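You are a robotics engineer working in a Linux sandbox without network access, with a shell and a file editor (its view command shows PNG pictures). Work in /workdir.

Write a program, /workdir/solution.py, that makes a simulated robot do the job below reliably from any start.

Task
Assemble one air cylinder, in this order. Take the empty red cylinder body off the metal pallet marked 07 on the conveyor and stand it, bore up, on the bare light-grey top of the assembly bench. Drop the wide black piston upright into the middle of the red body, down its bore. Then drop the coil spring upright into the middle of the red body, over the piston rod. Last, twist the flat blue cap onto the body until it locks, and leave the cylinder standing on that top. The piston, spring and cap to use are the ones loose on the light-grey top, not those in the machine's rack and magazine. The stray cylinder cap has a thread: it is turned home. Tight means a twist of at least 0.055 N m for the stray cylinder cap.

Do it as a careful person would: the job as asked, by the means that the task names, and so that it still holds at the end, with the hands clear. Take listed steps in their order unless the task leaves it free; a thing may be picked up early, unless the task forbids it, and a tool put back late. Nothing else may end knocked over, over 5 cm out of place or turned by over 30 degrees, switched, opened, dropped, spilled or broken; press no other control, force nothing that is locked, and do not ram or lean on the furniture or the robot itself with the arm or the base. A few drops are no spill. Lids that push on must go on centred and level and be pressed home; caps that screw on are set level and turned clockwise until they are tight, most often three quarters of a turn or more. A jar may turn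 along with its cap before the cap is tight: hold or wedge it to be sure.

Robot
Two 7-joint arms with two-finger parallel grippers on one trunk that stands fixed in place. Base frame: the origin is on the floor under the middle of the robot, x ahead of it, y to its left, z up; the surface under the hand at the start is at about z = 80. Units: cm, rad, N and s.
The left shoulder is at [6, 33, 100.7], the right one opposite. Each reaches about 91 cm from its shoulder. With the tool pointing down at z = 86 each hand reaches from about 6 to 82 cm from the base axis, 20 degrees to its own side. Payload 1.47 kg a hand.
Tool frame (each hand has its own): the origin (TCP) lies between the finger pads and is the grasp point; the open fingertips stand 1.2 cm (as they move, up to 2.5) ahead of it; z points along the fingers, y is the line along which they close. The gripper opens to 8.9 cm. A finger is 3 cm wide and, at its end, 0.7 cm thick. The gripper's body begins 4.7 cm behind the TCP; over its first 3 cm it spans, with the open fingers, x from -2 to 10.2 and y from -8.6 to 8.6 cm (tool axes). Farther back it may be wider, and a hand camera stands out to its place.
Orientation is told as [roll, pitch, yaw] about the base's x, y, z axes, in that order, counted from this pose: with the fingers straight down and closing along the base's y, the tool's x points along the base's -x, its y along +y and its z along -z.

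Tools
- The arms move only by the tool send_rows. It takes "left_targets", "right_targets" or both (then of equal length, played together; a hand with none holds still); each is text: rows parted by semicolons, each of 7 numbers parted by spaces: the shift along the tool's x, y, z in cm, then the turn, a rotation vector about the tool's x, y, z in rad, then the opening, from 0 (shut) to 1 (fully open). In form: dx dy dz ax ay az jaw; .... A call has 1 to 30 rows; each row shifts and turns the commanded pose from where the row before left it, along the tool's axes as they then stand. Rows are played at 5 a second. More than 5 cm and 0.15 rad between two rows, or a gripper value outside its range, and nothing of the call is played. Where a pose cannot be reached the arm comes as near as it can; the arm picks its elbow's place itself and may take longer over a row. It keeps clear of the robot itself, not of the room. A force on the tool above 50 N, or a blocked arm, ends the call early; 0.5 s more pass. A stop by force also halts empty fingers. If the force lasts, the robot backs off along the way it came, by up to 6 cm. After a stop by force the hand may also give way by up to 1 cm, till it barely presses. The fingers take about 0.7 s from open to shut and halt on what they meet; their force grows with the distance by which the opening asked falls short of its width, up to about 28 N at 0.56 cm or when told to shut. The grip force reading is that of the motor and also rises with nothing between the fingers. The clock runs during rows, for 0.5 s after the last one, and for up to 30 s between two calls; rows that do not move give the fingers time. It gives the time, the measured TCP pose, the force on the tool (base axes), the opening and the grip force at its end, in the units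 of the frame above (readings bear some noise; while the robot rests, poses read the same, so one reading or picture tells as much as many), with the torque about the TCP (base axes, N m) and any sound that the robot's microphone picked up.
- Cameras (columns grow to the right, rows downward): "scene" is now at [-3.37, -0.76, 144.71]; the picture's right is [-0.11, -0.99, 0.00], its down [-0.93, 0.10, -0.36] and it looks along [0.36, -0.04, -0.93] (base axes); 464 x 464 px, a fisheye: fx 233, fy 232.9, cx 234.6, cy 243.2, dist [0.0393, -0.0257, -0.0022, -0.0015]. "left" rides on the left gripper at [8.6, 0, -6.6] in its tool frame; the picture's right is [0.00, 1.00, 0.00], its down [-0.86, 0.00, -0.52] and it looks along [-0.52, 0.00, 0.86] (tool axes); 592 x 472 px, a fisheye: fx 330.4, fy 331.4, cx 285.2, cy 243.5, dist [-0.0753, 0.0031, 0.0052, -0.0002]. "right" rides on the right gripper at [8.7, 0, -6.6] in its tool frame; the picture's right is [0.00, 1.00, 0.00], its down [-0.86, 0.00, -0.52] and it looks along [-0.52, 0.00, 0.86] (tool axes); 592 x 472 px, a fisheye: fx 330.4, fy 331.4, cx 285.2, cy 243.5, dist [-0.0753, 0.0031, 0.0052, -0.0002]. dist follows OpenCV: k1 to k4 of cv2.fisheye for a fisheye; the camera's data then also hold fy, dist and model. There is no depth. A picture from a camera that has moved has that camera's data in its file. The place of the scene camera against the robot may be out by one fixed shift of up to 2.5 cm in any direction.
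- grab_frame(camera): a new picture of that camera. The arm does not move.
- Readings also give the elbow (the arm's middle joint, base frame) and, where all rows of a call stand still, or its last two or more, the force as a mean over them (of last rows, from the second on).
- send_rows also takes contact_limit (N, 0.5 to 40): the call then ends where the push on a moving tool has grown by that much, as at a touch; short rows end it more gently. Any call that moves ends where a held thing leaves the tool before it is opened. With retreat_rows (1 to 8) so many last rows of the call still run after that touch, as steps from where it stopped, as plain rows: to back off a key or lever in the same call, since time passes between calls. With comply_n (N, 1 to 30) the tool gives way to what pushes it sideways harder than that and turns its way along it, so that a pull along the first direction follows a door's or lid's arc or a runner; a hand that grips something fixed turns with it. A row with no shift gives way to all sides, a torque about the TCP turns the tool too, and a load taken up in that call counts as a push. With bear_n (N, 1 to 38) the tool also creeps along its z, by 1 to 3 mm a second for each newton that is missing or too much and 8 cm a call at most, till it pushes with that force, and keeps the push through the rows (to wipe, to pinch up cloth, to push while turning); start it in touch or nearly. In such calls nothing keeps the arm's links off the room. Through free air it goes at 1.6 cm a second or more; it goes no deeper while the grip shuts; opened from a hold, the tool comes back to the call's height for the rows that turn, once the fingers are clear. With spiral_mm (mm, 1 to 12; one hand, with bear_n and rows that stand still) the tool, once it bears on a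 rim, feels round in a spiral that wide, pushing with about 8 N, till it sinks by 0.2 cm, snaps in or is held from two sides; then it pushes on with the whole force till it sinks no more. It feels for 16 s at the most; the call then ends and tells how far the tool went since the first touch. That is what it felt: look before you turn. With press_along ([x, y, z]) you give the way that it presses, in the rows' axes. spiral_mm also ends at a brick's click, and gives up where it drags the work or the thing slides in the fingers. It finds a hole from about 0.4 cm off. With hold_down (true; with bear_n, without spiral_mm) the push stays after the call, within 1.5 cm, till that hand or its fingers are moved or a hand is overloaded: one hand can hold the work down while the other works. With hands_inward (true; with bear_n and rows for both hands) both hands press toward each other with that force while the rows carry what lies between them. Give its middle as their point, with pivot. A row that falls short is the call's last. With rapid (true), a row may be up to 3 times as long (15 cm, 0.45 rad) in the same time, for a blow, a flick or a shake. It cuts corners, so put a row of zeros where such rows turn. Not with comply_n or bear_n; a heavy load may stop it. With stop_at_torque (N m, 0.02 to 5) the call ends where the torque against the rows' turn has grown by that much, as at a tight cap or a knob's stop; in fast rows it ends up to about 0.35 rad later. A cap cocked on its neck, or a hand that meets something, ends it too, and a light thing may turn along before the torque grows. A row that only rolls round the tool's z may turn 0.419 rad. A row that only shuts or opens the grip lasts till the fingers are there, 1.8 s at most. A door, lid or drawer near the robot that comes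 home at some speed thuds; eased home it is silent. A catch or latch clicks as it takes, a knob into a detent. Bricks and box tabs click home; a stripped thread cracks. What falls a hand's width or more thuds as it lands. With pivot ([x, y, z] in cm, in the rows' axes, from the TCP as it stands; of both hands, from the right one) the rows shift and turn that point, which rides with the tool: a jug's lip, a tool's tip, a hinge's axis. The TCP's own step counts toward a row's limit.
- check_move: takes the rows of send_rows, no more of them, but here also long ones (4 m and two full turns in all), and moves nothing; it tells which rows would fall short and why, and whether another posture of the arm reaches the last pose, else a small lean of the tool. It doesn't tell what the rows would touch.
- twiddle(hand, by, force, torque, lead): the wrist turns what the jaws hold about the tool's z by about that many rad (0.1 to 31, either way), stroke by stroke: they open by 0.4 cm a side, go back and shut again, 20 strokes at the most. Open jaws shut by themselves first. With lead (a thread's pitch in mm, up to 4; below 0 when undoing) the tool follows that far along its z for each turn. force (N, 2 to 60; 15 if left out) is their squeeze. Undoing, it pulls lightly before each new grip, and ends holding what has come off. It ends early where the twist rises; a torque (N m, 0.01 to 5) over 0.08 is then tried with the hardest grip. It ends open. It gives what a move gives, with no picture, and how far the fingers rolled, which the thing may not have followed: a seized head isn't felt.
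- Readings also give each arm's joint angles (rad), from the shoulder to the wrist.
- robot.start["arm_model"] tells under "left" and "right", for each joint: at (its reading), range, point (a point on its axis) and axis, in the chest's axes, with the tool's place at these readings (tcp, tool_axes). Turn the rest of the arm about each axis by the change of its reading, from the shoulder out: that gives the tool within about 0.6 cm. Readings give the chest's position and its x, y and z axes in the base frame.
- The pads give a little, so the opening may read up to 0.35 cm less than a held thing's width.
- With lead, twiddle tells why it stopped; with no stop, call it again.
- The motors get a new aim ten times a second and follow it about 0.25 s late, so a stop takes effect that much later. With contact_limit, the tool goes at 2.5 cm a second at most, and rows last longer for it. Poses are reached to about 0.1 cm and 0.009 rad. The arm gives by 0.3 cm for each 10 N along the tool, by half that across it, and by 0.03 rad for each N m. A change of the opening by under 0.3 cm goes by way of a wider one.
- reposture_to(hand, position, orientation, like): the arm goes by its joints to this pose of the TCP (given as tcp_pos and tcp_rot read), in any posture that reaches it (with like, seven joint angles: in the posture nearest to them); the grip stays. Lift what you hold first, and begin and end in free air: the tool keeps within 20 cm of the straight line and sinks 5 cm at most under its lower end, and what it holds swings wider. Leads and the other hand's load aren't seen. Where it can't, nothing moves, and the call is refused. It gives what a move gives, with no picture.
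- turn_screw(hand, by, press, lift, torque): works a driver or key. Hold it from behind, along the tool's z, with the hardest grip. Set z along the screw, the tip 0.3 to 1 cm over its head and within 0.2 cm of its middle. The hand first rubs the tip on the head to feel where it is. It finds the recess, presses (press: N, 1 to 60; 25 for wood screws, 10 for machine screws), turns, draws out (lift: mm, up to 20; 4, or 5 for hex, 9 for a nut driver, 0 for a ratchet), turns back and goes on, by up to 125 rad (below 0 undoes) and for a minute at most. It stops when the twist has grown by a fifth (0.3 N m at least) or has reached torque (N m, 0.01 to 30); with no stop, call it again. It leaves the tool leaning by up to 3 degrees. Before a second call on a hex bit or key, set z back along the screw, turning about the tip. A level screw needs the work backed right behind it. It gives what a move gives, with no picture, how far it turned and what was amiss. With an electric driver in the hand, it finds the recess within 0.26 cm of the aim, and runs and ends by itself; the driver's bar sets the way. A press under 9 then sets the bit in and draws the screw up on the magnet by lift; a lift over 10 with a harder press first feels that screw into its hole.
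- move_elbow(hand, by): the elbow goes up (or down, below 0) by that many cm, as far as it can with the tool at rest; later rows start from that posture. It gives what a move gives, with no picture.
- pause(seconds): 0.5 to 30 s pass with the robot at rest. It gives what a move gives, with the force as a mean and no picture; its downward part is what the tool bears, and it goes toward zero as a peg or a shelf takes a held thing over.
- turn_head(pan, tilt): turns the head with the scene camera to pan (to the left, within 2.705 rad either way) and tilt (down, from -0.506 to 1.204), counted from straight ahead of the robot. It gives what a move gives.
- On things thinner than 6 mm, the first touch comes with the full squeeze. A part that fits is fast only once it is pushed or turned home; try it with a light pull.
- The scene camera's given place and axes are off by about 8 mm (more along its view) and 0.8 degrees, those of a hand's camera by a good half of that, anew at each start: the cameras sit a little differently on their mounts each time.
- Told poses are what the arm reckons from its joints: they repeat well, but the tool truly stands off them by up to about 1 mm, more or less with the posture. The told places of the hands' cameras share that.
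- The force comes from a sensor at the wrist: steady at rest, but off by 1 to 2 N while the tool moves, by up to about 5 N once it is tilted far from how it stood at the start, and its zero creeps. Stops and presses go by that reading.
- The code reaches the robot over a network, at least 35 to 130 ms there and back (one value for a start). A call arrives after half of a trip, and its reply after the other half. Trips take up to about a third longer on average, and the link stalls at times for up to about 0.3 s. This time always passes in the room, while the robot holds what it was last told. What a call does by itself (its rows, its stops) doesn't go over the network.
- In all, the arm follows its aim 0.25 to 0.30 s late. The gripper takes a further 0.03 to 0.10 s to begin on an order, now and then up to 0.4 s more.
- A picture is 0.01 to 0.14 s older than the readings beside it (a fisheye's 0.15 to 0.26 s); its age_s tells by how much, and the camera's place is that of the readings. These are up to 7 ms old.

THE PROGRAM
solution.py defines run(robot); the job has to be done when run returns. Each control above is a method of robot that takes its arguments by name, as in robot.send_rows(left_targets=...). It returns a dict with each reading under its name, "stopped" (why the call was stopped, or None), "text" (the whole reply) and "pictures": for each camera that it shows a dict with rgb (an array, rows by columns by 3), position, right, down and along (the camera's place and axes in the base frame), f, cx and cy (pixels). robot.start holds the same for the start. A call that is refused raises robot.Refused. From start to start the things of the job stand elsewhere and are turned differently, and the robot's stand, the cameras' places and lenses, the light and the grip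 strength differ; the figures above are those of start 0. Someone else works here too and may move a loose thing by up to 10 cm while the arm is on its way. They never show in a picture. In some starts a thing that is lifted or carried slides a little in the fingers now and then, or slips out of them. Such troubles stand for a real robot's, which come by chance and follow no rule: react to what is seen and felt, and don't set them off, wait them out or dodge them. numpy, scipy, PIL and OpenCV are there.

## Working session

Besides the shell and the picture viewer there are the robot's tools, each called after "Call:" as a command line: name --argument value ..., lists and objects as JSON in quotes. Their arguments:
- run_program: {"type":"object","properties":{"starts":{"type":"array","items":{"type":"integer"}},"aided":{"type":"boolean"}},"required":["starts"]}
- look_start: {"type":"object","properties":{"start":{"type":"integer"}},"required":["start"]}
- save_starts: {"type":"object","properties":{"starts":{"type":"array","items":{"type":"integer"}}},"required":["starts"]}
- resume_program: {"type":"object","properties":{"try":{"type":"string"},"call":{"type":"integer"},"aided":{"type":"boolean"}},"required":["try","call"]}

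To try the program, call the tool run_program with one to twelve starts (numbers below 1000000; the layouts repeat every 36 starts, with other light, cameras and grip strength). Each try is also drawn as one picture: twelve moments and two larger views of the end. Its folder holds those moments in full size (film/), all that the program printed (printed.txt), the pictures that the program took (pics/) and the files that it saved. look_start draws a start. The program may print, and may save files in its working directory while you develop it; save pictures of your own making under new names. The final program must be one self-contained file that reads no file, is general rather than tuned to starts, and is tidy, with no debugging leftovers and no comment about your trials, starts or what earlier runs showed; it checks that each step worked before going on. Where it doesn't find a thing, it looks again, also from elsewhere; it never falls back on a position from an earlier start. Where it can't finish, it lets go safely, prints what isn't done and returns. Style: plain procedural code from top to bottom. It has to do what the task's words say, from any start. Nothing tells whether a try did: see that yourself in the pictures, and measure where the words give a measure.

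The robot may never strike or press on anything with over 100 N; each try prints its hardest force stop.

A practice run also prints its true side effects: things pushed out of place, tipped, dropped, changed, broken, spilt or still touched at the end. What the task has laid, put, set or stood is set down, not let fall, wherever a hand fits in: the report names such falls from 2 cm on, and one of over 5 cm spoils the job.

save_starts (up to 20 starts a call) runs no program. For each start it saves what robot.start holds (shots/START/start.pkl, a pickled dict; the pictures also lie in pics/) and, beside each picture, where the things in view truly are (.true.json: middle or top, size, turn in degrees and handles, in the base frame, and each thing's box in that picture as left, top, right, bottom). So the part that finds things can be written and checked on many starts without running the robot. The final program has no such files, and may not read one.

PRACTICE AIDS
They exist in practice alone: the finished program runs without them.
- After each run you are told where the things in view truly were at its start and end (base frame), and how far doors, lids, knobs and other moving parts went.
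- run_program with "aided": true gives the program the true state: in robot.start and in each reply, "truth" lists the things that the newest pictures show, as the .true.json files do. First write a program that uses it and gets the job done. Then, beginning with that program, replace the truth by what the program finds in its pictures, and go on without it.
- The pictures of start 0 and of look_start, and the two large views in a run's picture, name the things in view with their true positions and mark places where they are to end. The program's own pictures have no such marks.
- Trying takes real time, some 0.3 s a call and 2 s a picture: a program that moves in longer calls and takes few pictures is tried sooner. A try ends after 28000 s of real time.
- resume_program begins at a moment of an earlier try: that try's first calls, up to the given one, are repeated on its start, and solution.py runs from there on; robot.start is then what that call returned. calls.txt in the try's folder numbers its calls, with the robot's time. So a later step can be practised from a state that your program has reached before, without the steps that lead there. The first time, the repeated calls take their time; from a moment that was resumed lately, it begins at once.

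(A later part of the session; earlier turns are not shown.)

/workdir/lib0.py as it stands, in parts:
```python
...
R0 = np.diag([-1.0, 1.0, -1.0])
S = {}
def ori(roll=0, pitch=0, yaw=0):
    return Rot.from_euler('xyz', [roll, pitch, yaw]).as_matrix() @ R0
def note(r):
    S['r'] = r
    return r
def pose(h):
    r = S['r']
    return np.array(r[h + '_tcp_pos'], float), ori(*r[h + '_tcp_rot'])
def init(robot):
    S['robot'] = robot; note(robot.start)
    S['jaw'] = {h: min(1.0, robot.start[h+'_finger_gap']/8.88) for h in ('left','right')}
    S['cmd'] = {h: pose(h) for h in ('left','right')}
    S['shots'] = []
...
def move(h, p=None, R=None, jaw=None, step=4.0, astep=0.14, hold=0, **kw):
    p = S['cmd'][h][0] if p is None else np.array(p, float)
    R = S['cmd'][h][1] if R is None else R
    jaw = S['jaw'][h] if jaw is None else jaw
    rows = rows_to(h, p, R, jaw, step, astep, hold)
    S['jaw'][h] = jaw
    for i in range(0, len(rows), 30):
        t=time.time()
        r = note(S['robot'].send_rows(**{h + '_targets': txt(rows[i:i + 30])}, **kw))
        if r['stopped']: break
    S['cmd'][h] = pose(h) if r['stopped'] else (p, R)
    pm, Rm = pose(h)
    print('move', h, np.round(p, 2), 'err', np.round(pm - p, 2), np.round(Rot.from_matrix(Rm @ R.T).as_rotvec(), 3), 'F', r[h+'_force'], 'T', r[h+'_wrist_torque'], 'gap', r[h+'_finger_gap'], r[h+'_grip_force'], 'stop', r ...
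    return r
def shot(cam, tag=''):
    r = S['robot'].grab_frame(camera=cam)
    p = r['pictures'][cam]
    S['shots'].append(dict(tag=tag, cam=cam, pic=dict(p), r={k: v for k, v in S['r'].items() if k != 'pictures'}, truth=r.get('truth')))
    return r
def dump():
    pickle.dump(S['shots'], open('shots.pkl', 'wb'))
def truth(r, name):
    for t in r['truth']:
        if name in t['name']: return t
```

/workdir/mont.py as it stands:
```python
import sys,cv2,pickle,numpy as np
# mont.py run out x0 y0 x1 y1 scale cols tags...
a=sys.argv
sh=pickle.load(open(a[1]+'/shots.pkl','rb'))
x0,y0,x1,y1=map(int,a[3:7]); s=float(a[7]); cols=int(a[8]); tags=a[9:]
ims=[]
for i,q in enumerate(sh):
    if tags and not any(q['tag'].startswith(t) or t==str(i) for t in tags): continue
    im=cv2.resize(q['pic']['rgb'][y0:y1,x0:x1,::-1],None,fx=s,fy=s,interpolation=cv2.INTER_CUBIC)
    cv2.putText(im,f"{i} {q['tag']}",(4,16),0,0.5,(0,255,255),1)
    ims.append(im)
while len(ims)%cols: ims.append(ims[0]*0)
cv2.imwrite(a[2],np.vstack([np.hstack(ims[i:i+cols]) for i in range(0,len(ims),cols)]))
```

```bash
cd /workdir; cat > kin.py <<'E'
import pickle,numpy as np
from scipy.spatial.transform import Rotation as Rot
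from scipy.optimize import least_squares
from lib0 import ori
d=pickle.load(open('shots/1/start.pkl','rb'))
def fk(h,q):
    m=d['arm_model'][h]; R=np.eye(3); t=np.zeros(3); pts=[]
    for a,p,ax,qi in zip(m['at'],m['point'],m['axis'],q):
        p=np.array(p); pts.append(R@p+t)
        Ri=Rot.from_rotvec(np.array(ax)*(qi-a)).as_matrix()
        t=t+R@(p-Ri@p); R=R@Ri
    c=np.array(d['chest position'])
    return R@np.array(m['tcp'])+t+c, R@np.array(m['tool_axes']).T, np.array(pts)+c
def ik(h,p,R,q0,w=0.02):
    rng=np.array(d['arm_model'][h]['range'])
    def f(q):
        a,b,_=fk(h,q)
        return np.r_[a-p,30*Rot.from_matrix(b@R.T).as_rotvec(),w*(q-q0)]
    s=least_squares(f,np.clip(q0,rng[:,0]+.06,rng[:,1]-.06),bounds=(rng[:,0]+.05,rng[:,1]-.05))
    return s.x,np.abs(s.fun[:6]).max()
if __name__=='__main__':
    np.set_printoptions(precision=2,suppress=True,linewidth=160)
    for s in range(36):
        e=pickle.load(open(f'shots/{s}/start.pkl','rb'))
        print(s,np.array(e['left_joint angles']),np.array(e['left_elbow']),np.array(e['right_joint angles']), fk('left',e['left_joint angles'])[0]-e['left_tcp_pos'])
E
python3 kin.py
```

```text
0 [ 0.71 -0.66 -0.38  2.07 -0.23  1.7  -2.77] [ -3.49  43.7  126.81] [ 0.7  -0.23  0.07  1.46  0.02  1.9  -2.36] [ 0.02 -0.    0.03]
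1 [ 1.44 -0.91 -0.67  2.01 -0.54  1.88 -2.34] [  6.5   53.9  121.91] [ 0.59 -0.15  0.06  1.59  0.01  1.7  -2.48] [ 0.03  0.03 -0.03]
2 [-0.9  -0.2  -0.08  1.67 -0.02  1.68  2.15] [  5.21  32.58 130.49] [ 0.73 -0.19  0.07  1.46  0.01  1.88 -2.33] [ 0.08 -0.04 -0.04]
3 [-1.56 -0.32  1.05  1.61  0.28  1.69  2.64] [ 10.49  26.2  129.29] [ 0.62 -0.14  0.07  1.71  0.01  1.57 -2.45] [ 0.03 -0.01 -0.04]
4 [ 0.98 -0.76 -0.5   2.03 -0.35  1.8  -2.62] [ -1.41  48.49 125.01] [ 0.65 -0.03  0.09  1.46  0.    1.71 -2.4 ] [ 0.02 -0.01 -0.07]
5 [-0.92 -0.16 -0.1   1.53 -0.02  1.77  2.12] [  5.8   33.61 130.49] [ 0.79 -0.11  0.07  1.4   0.01  1.85 -2.27] [-0.01  0.   -0.01]
6 [-0.96 -0.19 -0.07  1.61 -0.01  1.72  2.11] [  5.49  33.02 130.5 ] [ 0.78 -0.06  0.11  1.35  0.01  1.85 -2.25] [-0.06  0.02  0.01]
7 [-0.67 -0.11 -0.3   1.38 -0.04  1.87  2.16] [  6.3   35.2  130.41] [ 0.68 -0.    0.08  1.42  0.    1.72 -2.39] [ 0.04  0.   -0.05]
8 [-0.61 -0.23 -0.35  1.7  -0.08  1.66  2.19] [  3.5   33.39 130.41] [ 0.    0.12  0.66  1.3  -0.07  1.75 -2.5 ] [-0.01  0.02 -0.07]
9 [ 1.01 -0.72 -0.36  1.98 -0.24  1.84 -2.47] [ -0.8   47.28 125.9 ] [ 0.75 -0.26  0.08  1.75  0.02  1.65 -2.31] [ 0.02  0.06 -0.03]
10 [ 1.42 -0.97 -0.74  1.9  -0.65  1.97 -2.49] [  6.1   55.32 120.51] [ 0.76 -0.2   0.09  1.65  0.02  1.69 -2.29] [ 0.04  0.01 -0.04]
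11 [ 1.21 -0.81 -0.44  2.03 -0.33  1.85 -2.34] [  1.8   50.49 124.39] [ 0.61 -0.09  0.07  1.45  0.01  1.78 -2.46] [ 0.02 -0.02 -0.01]
12 [ 1.55 -0.89 -0.75  1.73 -0.64  2.05 -2.45] [  9.11  53.41 122.2 ] [ 0.75 -0.26  0.08  1.76  0.02  1.64 -2.31] [-0.03  0.01 -0.07]
13 [ 0.88 -0.68 -0.3   2.05 -0.19  1.74 -2.53] [ -2.01  45.   126.7 ] [ 0.38  0.11  0.23  1.25 -0.03  1.78 -2.53] [ 0.    0.06 -0.07]
14 [-0.79 -0.19 -0.18  1.6  -0.03  1.73  2.18] [  5.1   33.39 130.42] [ 0.58 -0.14  0.07  1.49  0.01  1.79 -2.5 ] [-0.05 -0.   -0.03]
15 [ 0.99 -0.72 -0.33  1.85 -0.23  1.97 -2.49] [ -1.12  46.9  126.1 ] [ 0.61 -0.04  0.09  1.35  0.    1.83 -2.45] [ 0.02  0.04 -0.04]
16 [-1.   -0.2   0.02  1.64  0.01  1.7   2.17] [  5.8   32.49 130.52] [ 0.74 -0.24  0.08  1.69  0.02  1.7  -2.32] [ 0.04 -0.    0.01]
17 [ 1.09 -0.82 -0.36  1.97 -0.29  1.95 -2.42] [ -0.69  49.91 124.2 ] [ 0.81 -0.11  0.07  1.45  0.01  1.8  -2.26] [-0.   -0.05 -0.06]
18 [-0.52 -0.22 -0.43  1.66 -0.09  1.69  2.19] [  3.29  33.99 130.3 ] [ 0.74 -0.15  0.11  1.52  0.02  1.78 -2.29] [-0.02  0.03 -0.11]
19 [ 1.12 -0.73 -0.39  1.92 -0.28  1.9  -2.41] [  0.8  48.3 125.7] [ 0.79 -0.14  0.09  1.54  0.01  1.75 -2.27] [ 0.04  0.04 -0.  ]
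20 [-0.75 -0.18 -0.25  1.57 -0.05  1.75  2.13] [  4.89  33.79 130.4 ] [ 0.62 -0.09  0.04  1.41  0.    1.83 -2.48] [-0.02  0.01  0.02]
21 [ 1.44 -0.91 -0.64  1.94 -0.53  1.94 -2.35] [  6.51  53.71 122.11] [ 0.62 -0.09  0.04  1.39  0.    1.83 -2.48] [-0.01  0.01 -0.01]
22 [-0.86 -0.17 -0.1   1.57 -0.02  1.75  2.17] [  5.6   33.41 130.49] [ 0.58 -0.13  0.07  1.5   0.01  1.77 -2.48] [ 0.04 -0.03 -0.01]
23 [ 1.06 -0.81 -0.36  1.96 -0.27  1.95 -2.44] [ -1.11  49.5  124.4 ] [ 0.72 -0.26  0.1   1.74  0.02  1.66 -2.33] [ 0.01  0.   -0.01]
24 [ 0.89 -0.77 -0.47  2.08 -0.33  1.76 -2.67] [ -2.91  47.8  125.  ] [ 0.78 -0.24  0.07  1.77  0.02  1.6  -2.29] [-0.   -0.   -0.05]
25 [-0.62 -0.12 -0.38  1.38 -0.04  1.87  2.13] [  6.02  35.41 130.4 ] [ 0.78 -0.19  0.08  1.65  0.02  1.68 -2.29] [-0.05 -0.01  0.01]
26 [ 1.21 -0.79 -0.44  2.02 -0.32  1.85 -2.35] [  1.91  50.11 124.71] [ 0.6  -0.08  0.09  1.5   0.01  1.73 -2.44] [0.05 0.03 0.  ]
27 [ 1.1  -0.81 -0.37  1.97 -0.29  1.93 -2.41] [ -0.39  49.79 124.42] [ 0.62 -0.16  0.05  1.7   0.01  1.61 -2.46] [-0.02  0.06 -0.02]
28 [ 1.45 -0.65 -0.72  1.55 -0.47  2.06 -2.54] [  7.69  48.   126.4 ] [ 0.59 -0.14  0.05  1.48  0.01  1.81 -2.5 ] [-0.01 -0.04 -0.03]
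29 [-0.59 -0.19 -0.39  1.57 -0.07  1.75  2.15] [  4.21  34.18 130.4 ] [ 0.76 -0.16  0.09  1.53  0.02  1.77 -2.29] [ 0.01 -0.   -0.08]
30 [ 1.67 -0.77 -0.69  1.59 -0.55  2.11 -2.32] [ 11.    50.01 124.6 ] [ 0.21  0.13  0.43  1.21 -0.06  1.81 -2.51] [ 0.03  0.01 -0.  ]
31 [ 1.45 -0.91 -0.68  2.01 -0.55  1.87 -2.33] [  6.8   53.81 121.97] [ 0.75 -0.26  0.08  1.78  0.02  1.62 -2.32] [ 0.   -0.    0.03]
32 [ 1.56 -0.86 -0.61  1.7  -0.54  2.14 -2.33] [  8.8   52.49 122.99] [ 0.7  -0.22  0.08  1.48  0.02  1.88 -2.35] [-0.01  0.02 -0.05]
33 [-0.58 -0.16 -0.37  1.49 -0.06  1.8   2.18] [  5.12  34.7  130.4 ] [ 0.68 -0.05  0.08  1.61  0.    1.58 -2.39] [-0.02  0.04  0.01]
34 [ 0.74 -0.76 -0.23  2.   -0.17  1.89 -2.62] [ -5.41  45.1  125.39] [ 0.58 -0.11  0.07  1.43  0.01  1.82 -2.48] [-0.    0.01 -0.01]
35 [-1.42 -0.48  0.91  1.74  0.38  1.71  2.62] [  8.49  21.81 128.19] [ 0.58 -0.13  0.06  1.45  0.01  1.82 -2.5 ] [-0.03  0.02 -0.07]
```

```bash
cd /workdir; cat > cam0.py <<'E'
import numpy as np,cv2
def project(c,P):
    d=np.asarray(P,float)-c['position']
    X,Y,Z=d@c['right'],d@c['down'],d@c['along']
    r=np.hypot(X,Y)+1e-9; t=np.arctan2(r,Z); k=c['dist']; t2=t*t
    s=t*(1+t2*(k[0]+t2*(k[1]+t2*(k[2]+t2*k[3]))))/r
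    return np.stack([c['f']*s*X+c['cx'],c['fy']*s*Y+c['cy']],-1)
def ortho(c,x0,x1,y0,y1,z,res):
    xs=np.arange(x1,x0,-res); ys=np.arange(y1,y0,-res)
    X,Y=np.meshgrid(xs,ys,indexing='ij')
    uv=project(c,np.stack([X,Y,X*0+z],-1)).astype(np.float32)
    return cv2.remap(c['rgb'],uv[...,0],uv[...,1],cv2.INTER_LINEAR)
E
python3 - <<'E'
import pickle,cv2,numpy as np
from cam0 import *
ims=[]
for s in (4,18,26,5,14,10):
    d=pickle.load(open(f'shots/{s}/start.pkl','rb'))
    im=ortho(d['pictures']['right'],12,75,-35,40,80,0.15)[...,::-1].copy()
    for x in range(20,75,10): cv2.putText(im,str(x),(0,int((75-x)/.15)),0,.4,(0,255,255))
    for y in range(-30,40,10): cv2.putText(im,str(y),(int((40-y)/.15),415),0,.4,(0,255,255))
    ims.append(im)
cv2.imwrite('v/a.png',np.vstack([np.hstack(ims[:3]),np.hstack(ims[3:])]))
E
```

```text
(no output)
```

View /workdir/v/a.png

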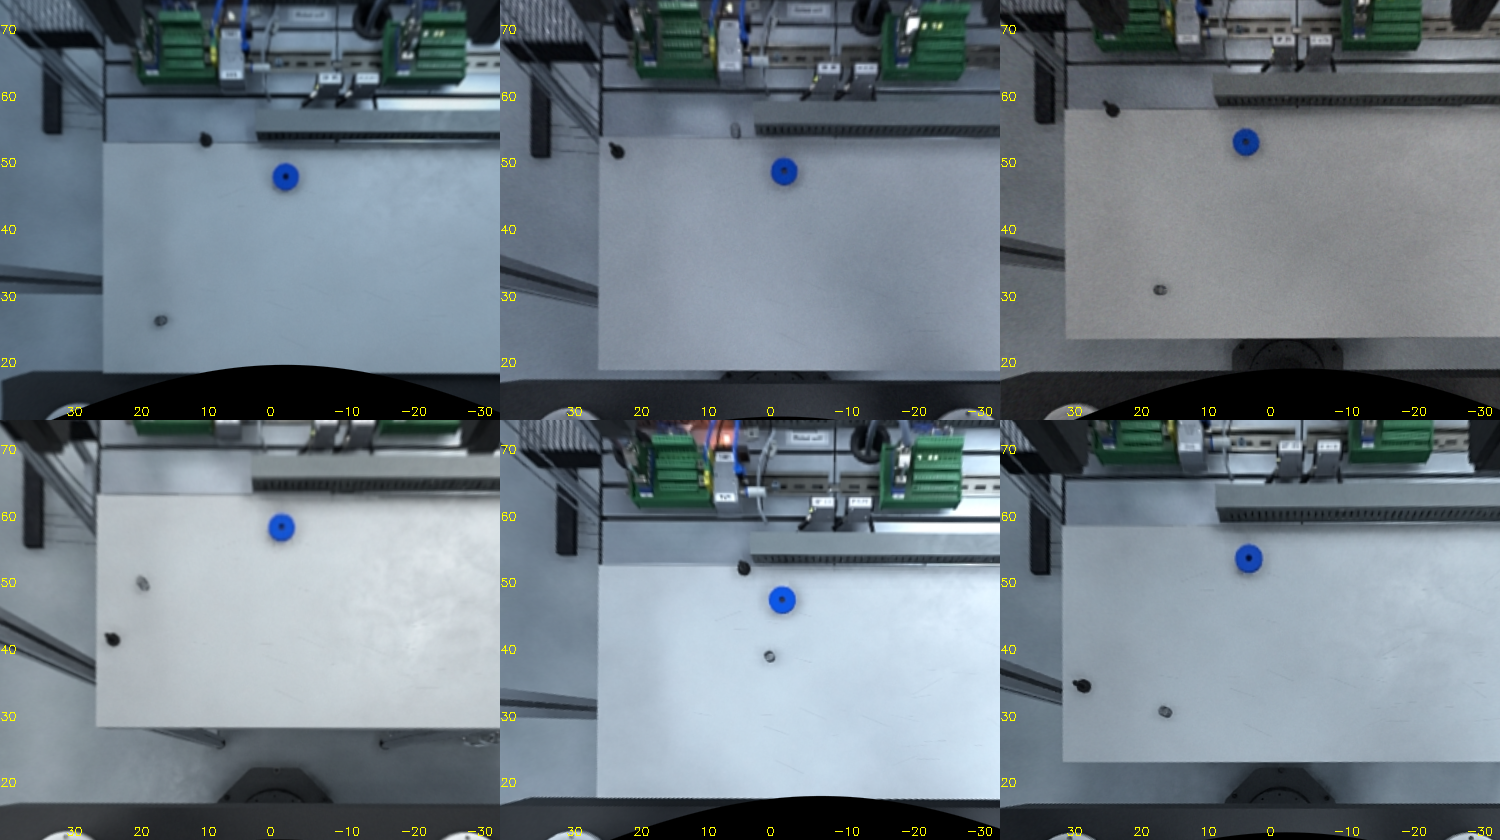

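```bash
cd /workdir; python3 - <<'E'
from kin import *
np.set_printoptions(precision=2,suppress=True,linewidth=160)
Ry=lambda a:Rot.from_rotvec([0,a,0]).as_matrix()
for p,R in [([55,36,112],Ry(-.26)@ori(yaw=np.pi)),([74.8,36.5,104],Ry(-.26)@ori(yaw=np.pi)),([72,36.5,108],Ry(-.26)@ori(yaw=np.pi)),([40,15,112],ori(yaw=1.57)),([40,5,83],ori(yaw=1.57)),([40,5,83],ori(yaw=0)),([25,17,83],ori(yaw=.5)),([58,23,83],ori(yaw=0)),([51,-12,83],ori(yaw=0)),([51,-12,95],ori(yaw=0)),([45,-22,83],ori(yaw=0))]:
    q0=np.array([np.arctan2(33-p[1],p[0]-6),.2,0,1.4,0,1.3,0])
    q,e=ik('left',np.array(p),R,q0); print(p,q,round(e,3),fk('left',q)[2][3])
for p,R in [([40,-15,105],ori(yaw=-1.57)),([40,5,83],ori(yaw=0)),([30,-35,110],ori(yaw=-1.57))]:
    q0=np.array([np.arctan2(33+p[1],p[0]-6),.2,0,1.4,0,1.3,0])
    q,e=ik('right',np.array(p),R,q0); print(p,q,round(e,3),fk('right',q)[2][3])
E
cat >> lib0.py <<'E'
def Ry(a): return Rot.from_rotvec([0,a,0]).as_matrix()
def Rz(a): return Rot.from_rotvec([0,0,a]).as_matrix()
def mv(h,p=None,R=None,**kw):
    pm,Rm=pose(h)
    p=pm if p is None else p
    R=S['cmd'][h][1] if R is None else R
    pc,Rc=S['cmd'][h]
    if np.linalg.norm(pc-pm)>0.25: S['cmd'][h]=(pm,Rm)
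    return move(h,p,R,**kw)
def repost(h,p,R,like):
    r=note(S['robot'].reposture_to(hand=h,position=[float(v) for v in p],orientation=[float(v) for v in Rot.from_matrix(R@R0.T).as_euler('xyz')],like=like))
    S['cmd'][h]=(np.array(p,float),R)
    print('repost',r[h+'_tcp_pos'],r[h+'_tcp_rot'],r[h+'_joint angles'],r['time'])
    return r
def tr(r,*names):
    for t in r['truth']:
        if any(n in t['name'] for n in names): print('   T',t['name'],t['centre'],t.get('yaw'),t.get('tilt'),t.get('foot_top_z'),{k:v for k,v in t.items() if k not in('name','centre','yaw','tilt','foot_top_z','size','box')})
E
cat > t2.py <<'E'
def run(robot):
    init(robot)
    h='left'
    T={n:np.array(truth(robot.start,n)['centre']) for n in('body','piston','spring','cap')}
    repost('right',[30,-35,115],ori(yaw=-1.57),[0,-.3,0,1.4,0,1.6,-1.5])
    Rb=Ry(-.26)@ori(yaw=np.pi)
    repost(h,[55,36,112],Rb,[0,.2,0,1.2,0,1.3,0]); shot(h,'pal')
    b=T['body']
    mv(h,[b[0]-2,b[1],106],Rb,hold=1,jaw=.7); shot(h,'pal')
    mv(h,[b[0]-.4,b[1],103],Rb,hold=1); shot(h,'pal')
    mv(h,[b[0]-.4,b[1],100.5],Rb,hold=1,contact_limit=5); shot(h,'pal')
    mv(h,jaw=0); shot(h,'held')
    mv(h,[b[0]-.4,b[1],104],Rb,hold=1,step=1); tr(shot(h,'held'),'body')
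    mv(h,[42,10,104],Rb)
    mv(h,[35,5,85],Rb,hold=1); tr(shot(h,'held'),'body')
    mv(h,[35,5,83],Rb,contact_limit=3,step=.2); tr(shot(h,'held'),'body')
    mv(h,jaw=.7); 
    mv(h,[35,5,90],jaw=1); r=shot(h,'set'); tr(r,'body')
    T['body']=np.array(truth(r,'body')['centre'])
    for n in ('body','cap','piston','spring'):
        c=T[n]
        for yaw,off,z in ((2.6,3,86.5),(1.7,8,87),(1.3,0,85.5),(0.7,4,90),(0,2,85)) if n=='body' else ((1.5,6,86),(1.1,0,84),(0.6,6,90),(0,-3,84)):
            R=ori(yaw=yaw)
            mv(h,np.array([c[0],c[1],z])-off*R[:,0],R,hold=2); shot(h,n)
        mv(h,pose(h)[0]+[0,0,4])
    # small steps
    mv(h,[40,0,86],ori(yaw=1.0))
    for d in ([.03,0,0],[.03,0,0],[.03,0,0],[0,.03,0],[0,.03,0],[0,0,-.03],[0,0,-.03],[0,0,-.2],[0,0,-.2],[0,0,-.2],[0,0,0],[0,0,0],[-.05,0,0],[0,-.05,0]):
        move(h,S['cmd'][h][0]+d)
    dump()
E
cat lib0.py t2.py > solution.py
```

```text
[55, 36, 112] [-0.06 -0.16 -0.01  1.86  0.02  1.19 -0.07] 0.0 [  6.46  33.08 130.44]
[74.8, 36.5, 104] [-0.06  0.57  0.01  1.13  0.01  1.19 -0.06] 0.0 [ 26.22  34.21 122.52]
[72, 36.5, 108] [-0.07  0.46  0.01  1.18  0.01  1.24 -0.06] 0.0 [ 23.66  34.1  124.64]
[40, 15, 112] [ 0.62 -0.3  -0.11  1.91 -0.03  1.53 -1.05] 0.0 [  3.3   35.66 130.2 ]
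[40, 5, 83] [ 0.63  0.12  0.06  2.33 -0.01  0.69 -0.87] 0.0 [ 12.83  27.66 129.16]
[40, 5, 83] [ 0.52  0.12  0.17  2.33 -0.03  0.69 -2.43] 0.0 [ 13.08  27.95 129.15]
[25, 17, 83] [ 1.06 -0.6  -0.44  2.97 -0.36  0.76 -1.69] 0.0 [  1.71  45.18 127.49]
[58, 23, 83] [-0.32  0.43  0.55  1.97 -0.3   0.82 -2.74] 0.0 [ 22.28  35.49 125.49]
[51, -12, 83] [ 0.49  0.75  0.41  1.43 -0.32  1.03 -2.18] 0.0 [ 25.79  20.16 118.86]
[51, -12, 95] [ 0.54  0.63  0.37  1.24 -0.22  1.3  -2.24] 0.0 [ 23.26  20.41 121.43]
[45, -22, 83] [ 0.75  0.89  0.34  1.16 -0.29  1.14 -2.05] 0.0 [ 23.81  14.11 115.27]
[40, -15, 105] [ 0.63 -0.32 -0.12  2.13 -0.04  1.34 -1.05] 0.0 [  2.85 -36.07 130.12]
[40, 5, 83] [ 0.49  0.33  0.37  2.06 -0.17  0.78 -2.18] 0.0 [ 17.69 -24.61 126.75]
[30, -35, 110] [ 0.35 -0.83 -0.24  2.3  -0.18  1.66 -1.41] 0.0 [-10.74 -40.37 124.15]
```

Call:
run_program --starts '[21]' --aided true

```text
start 21: the program ran to its end; ended at 99 s after 77 calls; force stops 0; side effects: none; picture: runs/005_start21/film.png
truly, at the start (base frame, cm): wide-bore cylinder body middle [64.8, 36.5, 98.1], turned -78.0 degrees; bench top top [36.5, -37.3, 80.0], turned -90.0 degrees; wide piston middle [44.3, 2.7, 81.0], turned 138.0 degrees; coil spring middle [50.0, -8.6, 80.7], turned 73.0 degrees; workpiece pallet middle [70.5, 39.8, 95.4], turned -90.0 degrees; stray cylinder cap middle [48.5, -2.3, 80.4], turned -90.0 degrees
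truly, at the end (base frame, cm): wide-bore cylinder body middle [40.0, 8.6, 81.2], turned -88.0 degrees; bench top top [36.5, -37.3, 80.0], turned -90.0 degrees; wide piston middle [44.3, 2.7, 81.0], turned 138.0 degrees; coil spring middle [50.0, -8.6, 80.7], turned 73.0 degrees; stray cylinder cap middle [48.5, -2.3, 80.4], turned -90.0 degrees; left plug front thumb screw middle [63.4, 16.7, 86.0], turned to 0.0 degrees (shut 0.0, open 270.0); right plug front thumb screw middle [63.4, -18.8, 86.0], turned to 0.0 degrees (shut 0.0, open 270.0); left signal plug middle [65.7, 16.7, 85.1], turned -90.0 degrees; right signal plug middle [65.7, -18.8, 85.1], turned -90.0 degrees; right signal cable middle [69.1, -16.1, 86.2]; right plug rear thumb screw middle [68.0, -18.8, 86.0], turned to 0.0 degrees (shut 0.0, open 270.0); gauge lever middle [60.6, -47.3, 94.0], turned to -0.0 degrees (shut 0.0, open 55.0); gauge zero key middle [66.0, -51.7, 96.1], slid to -0.0 (shut 0.0, open 0.3)
truly, parts that move: gauge lever turns from 0 (shut) to 55 (open) degrees: -0 at the start, -0 to -0 on the way, -0 at the end; gauge zero key slides from 0 (shut) to 3 (open) mm: -0 at the start, -0 to -0 on the way, -0 at the end; left plug front thumb screw turns from 0 (shut) to 270 (open) degrees: 0 at the start, 0 to 0 on the way, 0 at the end; left clamp knob turns from 0 (shut) to 90 (open) degrees: 0 at the start, 0 to 0 on the way, 0 at the end; coupler strap slides from 0 (shut) to 8 (open) mm: 0 at the start, 0 to 0 on the way, 0 at the end; right clamp knob turns from 0 (shut) to 90 (open) degrees: 0 at the start, 0 to 0 on the way, 0 at the end; left plug rear thumb screw turns from 0 (shut) to 270 (open) degrees: 0 at the start, 0 to 0 on the way, 0 at the end; right plug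 front thumb screw turns from 0 (shut) to 270 (open) degrees: 0 at the start, 0 to 0 on the way, 0 at the end
F [0.1, 0.1, -0.3] T [-0.01, 0.03, 0.0] gap 8.87 0.1 stop None pics [] t 84.8
move left [40.  0. 86.] err [-0.08 -0.02  0.09] [ 0.006 -0.007 -0.003] F [0.0, 0.0, 0.1] T [0.0, 0.0, 0.0] gap 8.87 0.1 stop None pics [] t 87.0
move left [40.03  0.   86.  ] err [-0.11 -0.02  0.05] [ 0.006 -0.007 -0.007] F [-0.1, 0.1, 0.0] T [-0.02, -0.01, 0.0] gap 8.87 0.1 stop None pics [] t 88.0
move left [40.06  0.   86.  ] err [-0.14 -0.02  0.06] [ 0.006 -0.007 -0.007] F [0.1, 0.1, 0.0] T [-0.01, 0.01, 0.0] gap 8.87 0.0 stop None pics [] t 88.8
move left [40.09  0.   86.  ] err [-0.01  0.02  0.06] [ 0.006 -0.007 -0.007] F [-0.2, 0.2, 0.0] T [-0.03, -0.02, 0.0] gap 8.87 0.1 stop None pics [] t 89.7
move left [4.009e+01 3.000e-02 8.600e+01] err [0.01 0.07 0.04] [ 0.007 -0.006 -0.007] F [0.0, 0.1, 0.0] T [-0.01, 0.01, 0.0] gap 8.87 0.2 stop None pics [] t 90.5
move left [4.009e+01 6.000e-02 8.600e+01] err [0.01 0.03 0.06] [ 0.006 -0.007 -0.007] F [0.0, 0.1, 0.0] T [-0.03, -0.01, 0.0] gap 8.87 0.1 stop None pics [] t 91.3
move left [4.009e+01 6.000e-02 8.597e+01] err [0.01 0.03 0.08] [ 0.006 -0.007 -0.007] F [0.2, 0.0, 0.0] T [0.0, 0.03, 0.0] gap 8.87 0.1 stop None pics [] t 92.2
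move left [4.009e+01 6.000e-02 8.594e+01] err [0.   0.03 0.11] [ 0.006 -0.007 -0.007] F [0.2, 0.0, -0.2] T [0.0, 0.03, 0.0] gap 8.87 0.0 stop None pics [] t 93.0
move left [4.009e+01 6.000e-02 8.574e+01] err [-0.04  0.04  0.08] [ 0.007 -0.006 -0.007] F [0.1, 0.2, 0.1] T [-0.03, 0.02, 0.0] gap 8.87 0.2 stop None pics [] t 93.9
move left [4.009e+01 6.000e-02 8.554e+01] err [-0.05  0.07  0.09] [ 0.007 -0.006 -0.007] F [0.0, 0.0, 0.1] T [-0.01, 0.0, 0.0] gap 8.87 0.0 stop None pics [] t 94.7
move left [4.009e+01 6.000e-02 8.534e+01] err [-0.06  0.04  0.08] [ 0.006 -0.007 -0.007] F [0.1, 0.1, 0.0] T [-0.01, 0.03, 0.0] gap 8.87 0.0 stop None pics [] t 95.6
move left [4.009e+01 6.000e-02 8.534e+01] err [-0.06  0.05  0.08] [ 0.006 -0.007 -0.007] F [0.1, 0.0, 0.2] T [0.0, 0.03, 0.01] gap 8.87 0.1 stop None pics [] t 96.5
move left [4.009e+01 6.000e-02 8.534e+01] err [-0.06  0.05  0.08] [ 0.006 -0.007 -0.007] F [0.1, 0.2, 0.2] T [-0.03, 0.03, 0.0] gap 8.87 0.1 stop None pics [] t 97.3
move left [4.004e+01 6.000e-02 8.534e+01] err [-0.01  0.05  0.08] [ 0.006 -0.007 -0.007] F [0.1, 0.2, 0.1] T [-0.02, 0.01, 0.0] gap 8.87 0.0 stop None pics [] t 98.2
move left [4.004e+01 1.000e-02 8.534e+01] err [-0.01  0.1   0.08] [ 0.006 -0.007 -0.007] F [0.0, 0.1, 0.1] T [-0.01, 0.01, 0.01] gap 8.87 0.1 stop None pics [] t 99.0
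```

```bash
cd /workdir; head -32 runs/005_start21/printed.txt | cut -c1-190;  python3 mont.py runs/005_start21 v/a.png 0 0 592 472 0.62 4 pal held set body
```

```text
repost [30.01, -35.04, 114.97] [0.004, 0.003, -1.569] [0.663, -0.843, -0.37, 2.115, -0.281, 1.819, -1.234] 2.2
repost [55.02, 36.02, 111.93] [0.002, 0.255, -3.14] [-0.065, -0.157, -0.005, 1.852, 0.021, 1.192, -0.073] 5.6
move left [ 62.8  36.5 106. ] err [-0.02  0.07 -0.04] [-0.002  0.002 -0.   ] F [0.0, 0.1, 0.1] T [-0.01, -0.01, -0.02] gap 6.21 0.1 stop None pics [] t 7.2
move left [ 64.4  36.5 103. ] err [ 0.02 -0.04 -0.05] [-0.002  0.002 -0.   ] F [0.0, 0.1, -0.2] T [-0.02, -0.01, -0.02] gap 6.21 0.0 stop None pics [] t 8.3
move left [ 64.4  36.5 100.5] err [ 0.   -0.01 -0.01] [-0.002  0.002 -0.   ] F [0.1, 0.1, -0.1] T [-0.02, 0.01, -0.02] gap 6.21 0.1 stop None pics [] t 10.4
move left [ 64.4   36.49 100.49] err [-0.01 -0.01  0.02] [-0.002  0.002 -0.   ] F [0.1, 0.0, 0.0] T [0.0, 0.02, -0.01] gap 4.0 27.6 stop None pics [] t 12.1
move left [ 64.4  36.5 104. ] err [-0.01 -0.04  0.01] [-0.002  0.002 -0.   ] F [0.1, 0.1, -0.2] T [-0.01, 0.0, -0.02] gap 4.0 27.9 stop None pics [] t 13.9
   T wide-bore cylinder body [64.7, 36.5, 101.6] -78.0 0 [100.4, 102.9] {}
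move left [ 42.  10. 104.] err [-0.06  0.07 -0.01] [-0.     0.002  0.001] F [0.2, 0.3, -0.2] T [-0.05, 0.02, -0.03] gap 3.25 2.4 stop None pics [] t 16.4
move left [35.  5. 85.] err [ 5.6   4.16 15.72] [ 0.003  0.009 -0.003] F [-0.6, -0.5, -3.6] T [0.06, -0.12, -0.02] gap 0.0 22.4 stop stopped in row 3 (left hand): the held thing left the too
   T wide-bore cylinder body [40.0, 8.6, 81.2] -88.0 0 [80.0, 82.5] {}
move left [35.  5. 83.] err [0.63 0.45 0.67] [-0.    -0.007 -0.   ] F [-0.1, 0.0, 0.0] T [-0.01, -0.02, -0.02] gap 0.0 22.5 stop None pics [] t 39.4
   T wide-bore cylinder body [40.0, 8.6, 81.2] -88.0 0 [80.0, 82.5] {}
move left [35.63  5.45 83.67] err [-0.05  0.01  0.01] [ 0.    -0.007  0.002] F [0.1, 0.0, -0.1] T [0.0, 0.01, -0.02] gap 6.23 0.0 stop None pics [] t 40.9
move left [35.  5. 90.] err [-0.16  0.04  0.05] [-0.002 -0.009  0.001] F [0.1, 0.2, 0.0] T [-0.03, 0.0, -0.03] gap 8.87 0.0 stop None pics [] t 42.0
   T wide-bore cylinder body [40.0, 8.6, 81.2] -88.0 0 [80.0, 82.5] {}
move left [37.43 10.15 86.5 ] err [-0.1   0.03  0.02] [ 0.001 -0.004  0.   ] F [0.0, -0.1, 0.1] T [0.02, 0.0, 0.0] gap 8.87 0.1 stop None pics [] t 44.1
move left [38.97 16.53 87.  ] err [-0.11  0.03  0.03] [-0.001 -0.005 -0.002] F [0.0, 0.0, 0.1] T [0.0, 0.0, 0.0] gap 8.87 0.0 stop None pics [] t 46.7
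move left [40.   8.6 85.5] err [-0.07 -0.02  0.03] [ 0.004 -0.003 -0.001] F [-0.1, 0.1, 0.2] T [-0.01, -0.01, 0.0] gap 8.87 0.1 stop None pics [] t 48.5
move left [43.06 11.18 90.  ] err [-0.1  -0.05  0.02] [-0.001 -0.007  0.002] F [-0.2, 0.1, -0.1] T [-0.02, -0.03, 0.0] gap 8.87 0.1 stop None pics [] t 50.6
move left [42.   8.6 85. ] err [-0.11 -0.01  0.  ] [ 0.    -0.003  0.   ] F [0.0, 0.0, 0.1] T [0.0, 0.0, 0.0] gap 8.87 0.0 stop None pics [] t 52.8
move left [41.89  8.59 89.  ] err [-0.15  0.04  0.05] [ 0.    -0.005  0.002] F [0.1, 0.1, 0.0] T [-0.02, 0.02, 0.0] gap 8.87 0.0 stop None pics [] t 53.9
move left [48.92  3.68 86.  ] err [-0.04 -0.    0.09] [ 0.002 -0.002 -0.001] F [0.0, 0.0, -0.1] T [0.0, 0.0, 0.0] gap 8.87 0.1 stop None pics [] t 57.2
move left [48.5 -2.3 84. ] err [-0.06  0.    0.04] [ 0.002 -0.001  0.005] F [0.0, 0.1, 0.0] T [-0.02, 0.0, 0.0] gap 8.87 0.0 stop None pics [] t 59.0
move left [53.45  1.09 90.  ] err [-0.13  0.01  0.13] [-0.002 -0.001  0.   ] F [-0.1, 0.2, 0.0] T [-0.02, -0.01, 0.0] gap 8.87 0.0 stop None pics [] t 60.9
move left [45.5 -2.3 84. ] err [-0.14  0.01  0.08] [ 0.007 -0.005  0.002] F [-0.2, 0.1, 0.2] T [-0.01, -0.02, 0.0] gap 8.87 0.1 stop None pics [] t 63.1
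move left [45.36 -2.29 88.08] err [-0.1   0.03  0.08] [ 0.005 -0.005  0.001] F [-0.1, 0.1, -0.2] T [-0.02, -0.01, 0.0] gap 8.87 0.1 stop None pics [] t 64.2
move left [44.72  8.68 86.  ] err [-0.05  0.04  0.04] [ 0.004 -0.002 -0.001] F [-0.1, -0.1, 0.1] T [0.0, -0.01, 0.0] gap 8.87 0.1 stop None pics [] t 67.4
move left [44.3  2.7 84. ] err [-0.05  0.02  0.07] [ 0.002 -0.007 -0.001] F [-0.1, 0.0, 0.1] T [0.0, -0.01, 0.0] gap 8.87 0.1 stop None pics [] t 69.2
move left [49.25  6.09 90.  ] err [-0.08  0.01  0.04] [ 0.005 -0.01  -0.001] F [-0.1, 0.2, -0.1] T [-0.03, 0.0, 0.01] gap 8.87 0.1 stop None pics [] t 71.1
move left [41.3  2.7 84. ] err [-0.09  0.12  0.03] [ 0.004 -0.007 -0.002] F [0.0, 0.2, 0.1] T [-0.04, 0.0, 0.01] gap 8.87 0.0 stop None pics [] t 73.3
move left [41.21  2.82 88.03] err [-0.09  0.01  0.08] [ 0.002 -0.009 -0.002] F [0.4, 0.0, 0.1] T [0.0, 0.05, 0.0] gap 8.87 0.0 stop None pics [] t 74.5
```

View /workdir/v/a.png

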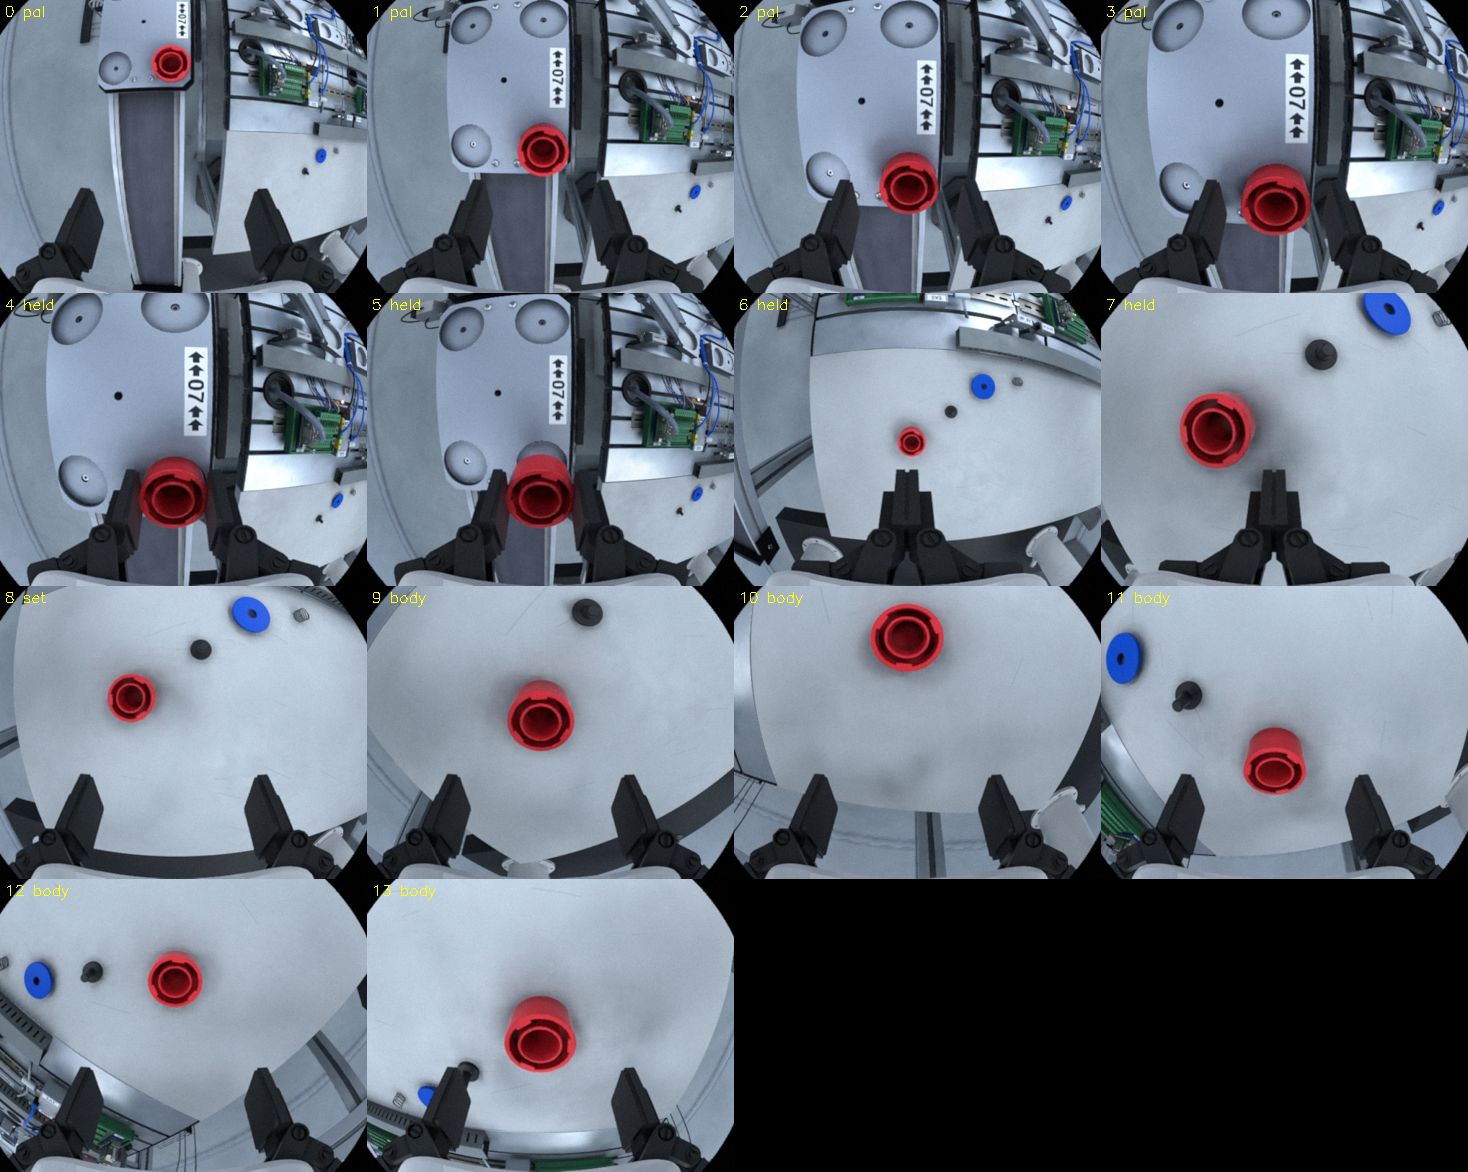

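```bash
cd /workdir; cat > crop.py <<'E'
import sys,cv2,pickle,numpy as np
from cam0 import project
def crop(q,P,half,size=360):
    c=q['pic']; uv=project(c,P); r=half*c['f']/np.linalg.norm(np.array(P)-c['position'])
    s=size/2/r
    M=np.array([[s,0,size/2-s*uv[0]],[0,s,size/2-s*uv[1]]])
    im=cv2.warpAffine(c['rgb'][...,::-1],M,(size,size),flags=cv2.INTER_CUBIC)
    return im,M
def sheet(ims,cols,out):
    ims=list(ims)
    while len(ims)%cols: ims.append(ims[0]*0)
    cv2.imwrite(out,np.vstack([np.hstack(ims[i:i+cols]) for i in range(0,len(ims),cols)]))
E
python3 - <<'E'
from crop import *
sh=pickle.load(open('runs/005_start21/shots.pkl','rb'))
P=dict(body=([40,8.6,81.5],2.8),cap=([48.5,-2.3,80.4],2.6),piston=([44.3,2.7,81],1.7),spring=([50,-8.6,80.7],1.5))
ims=[crop(q,*P[q['tag']],300)[0] for i,q in enumerate(sh) if q['tag'] in P and i!=12]
sheet(ims,4,'v/a.png')
E
```

```text
(no output)
```

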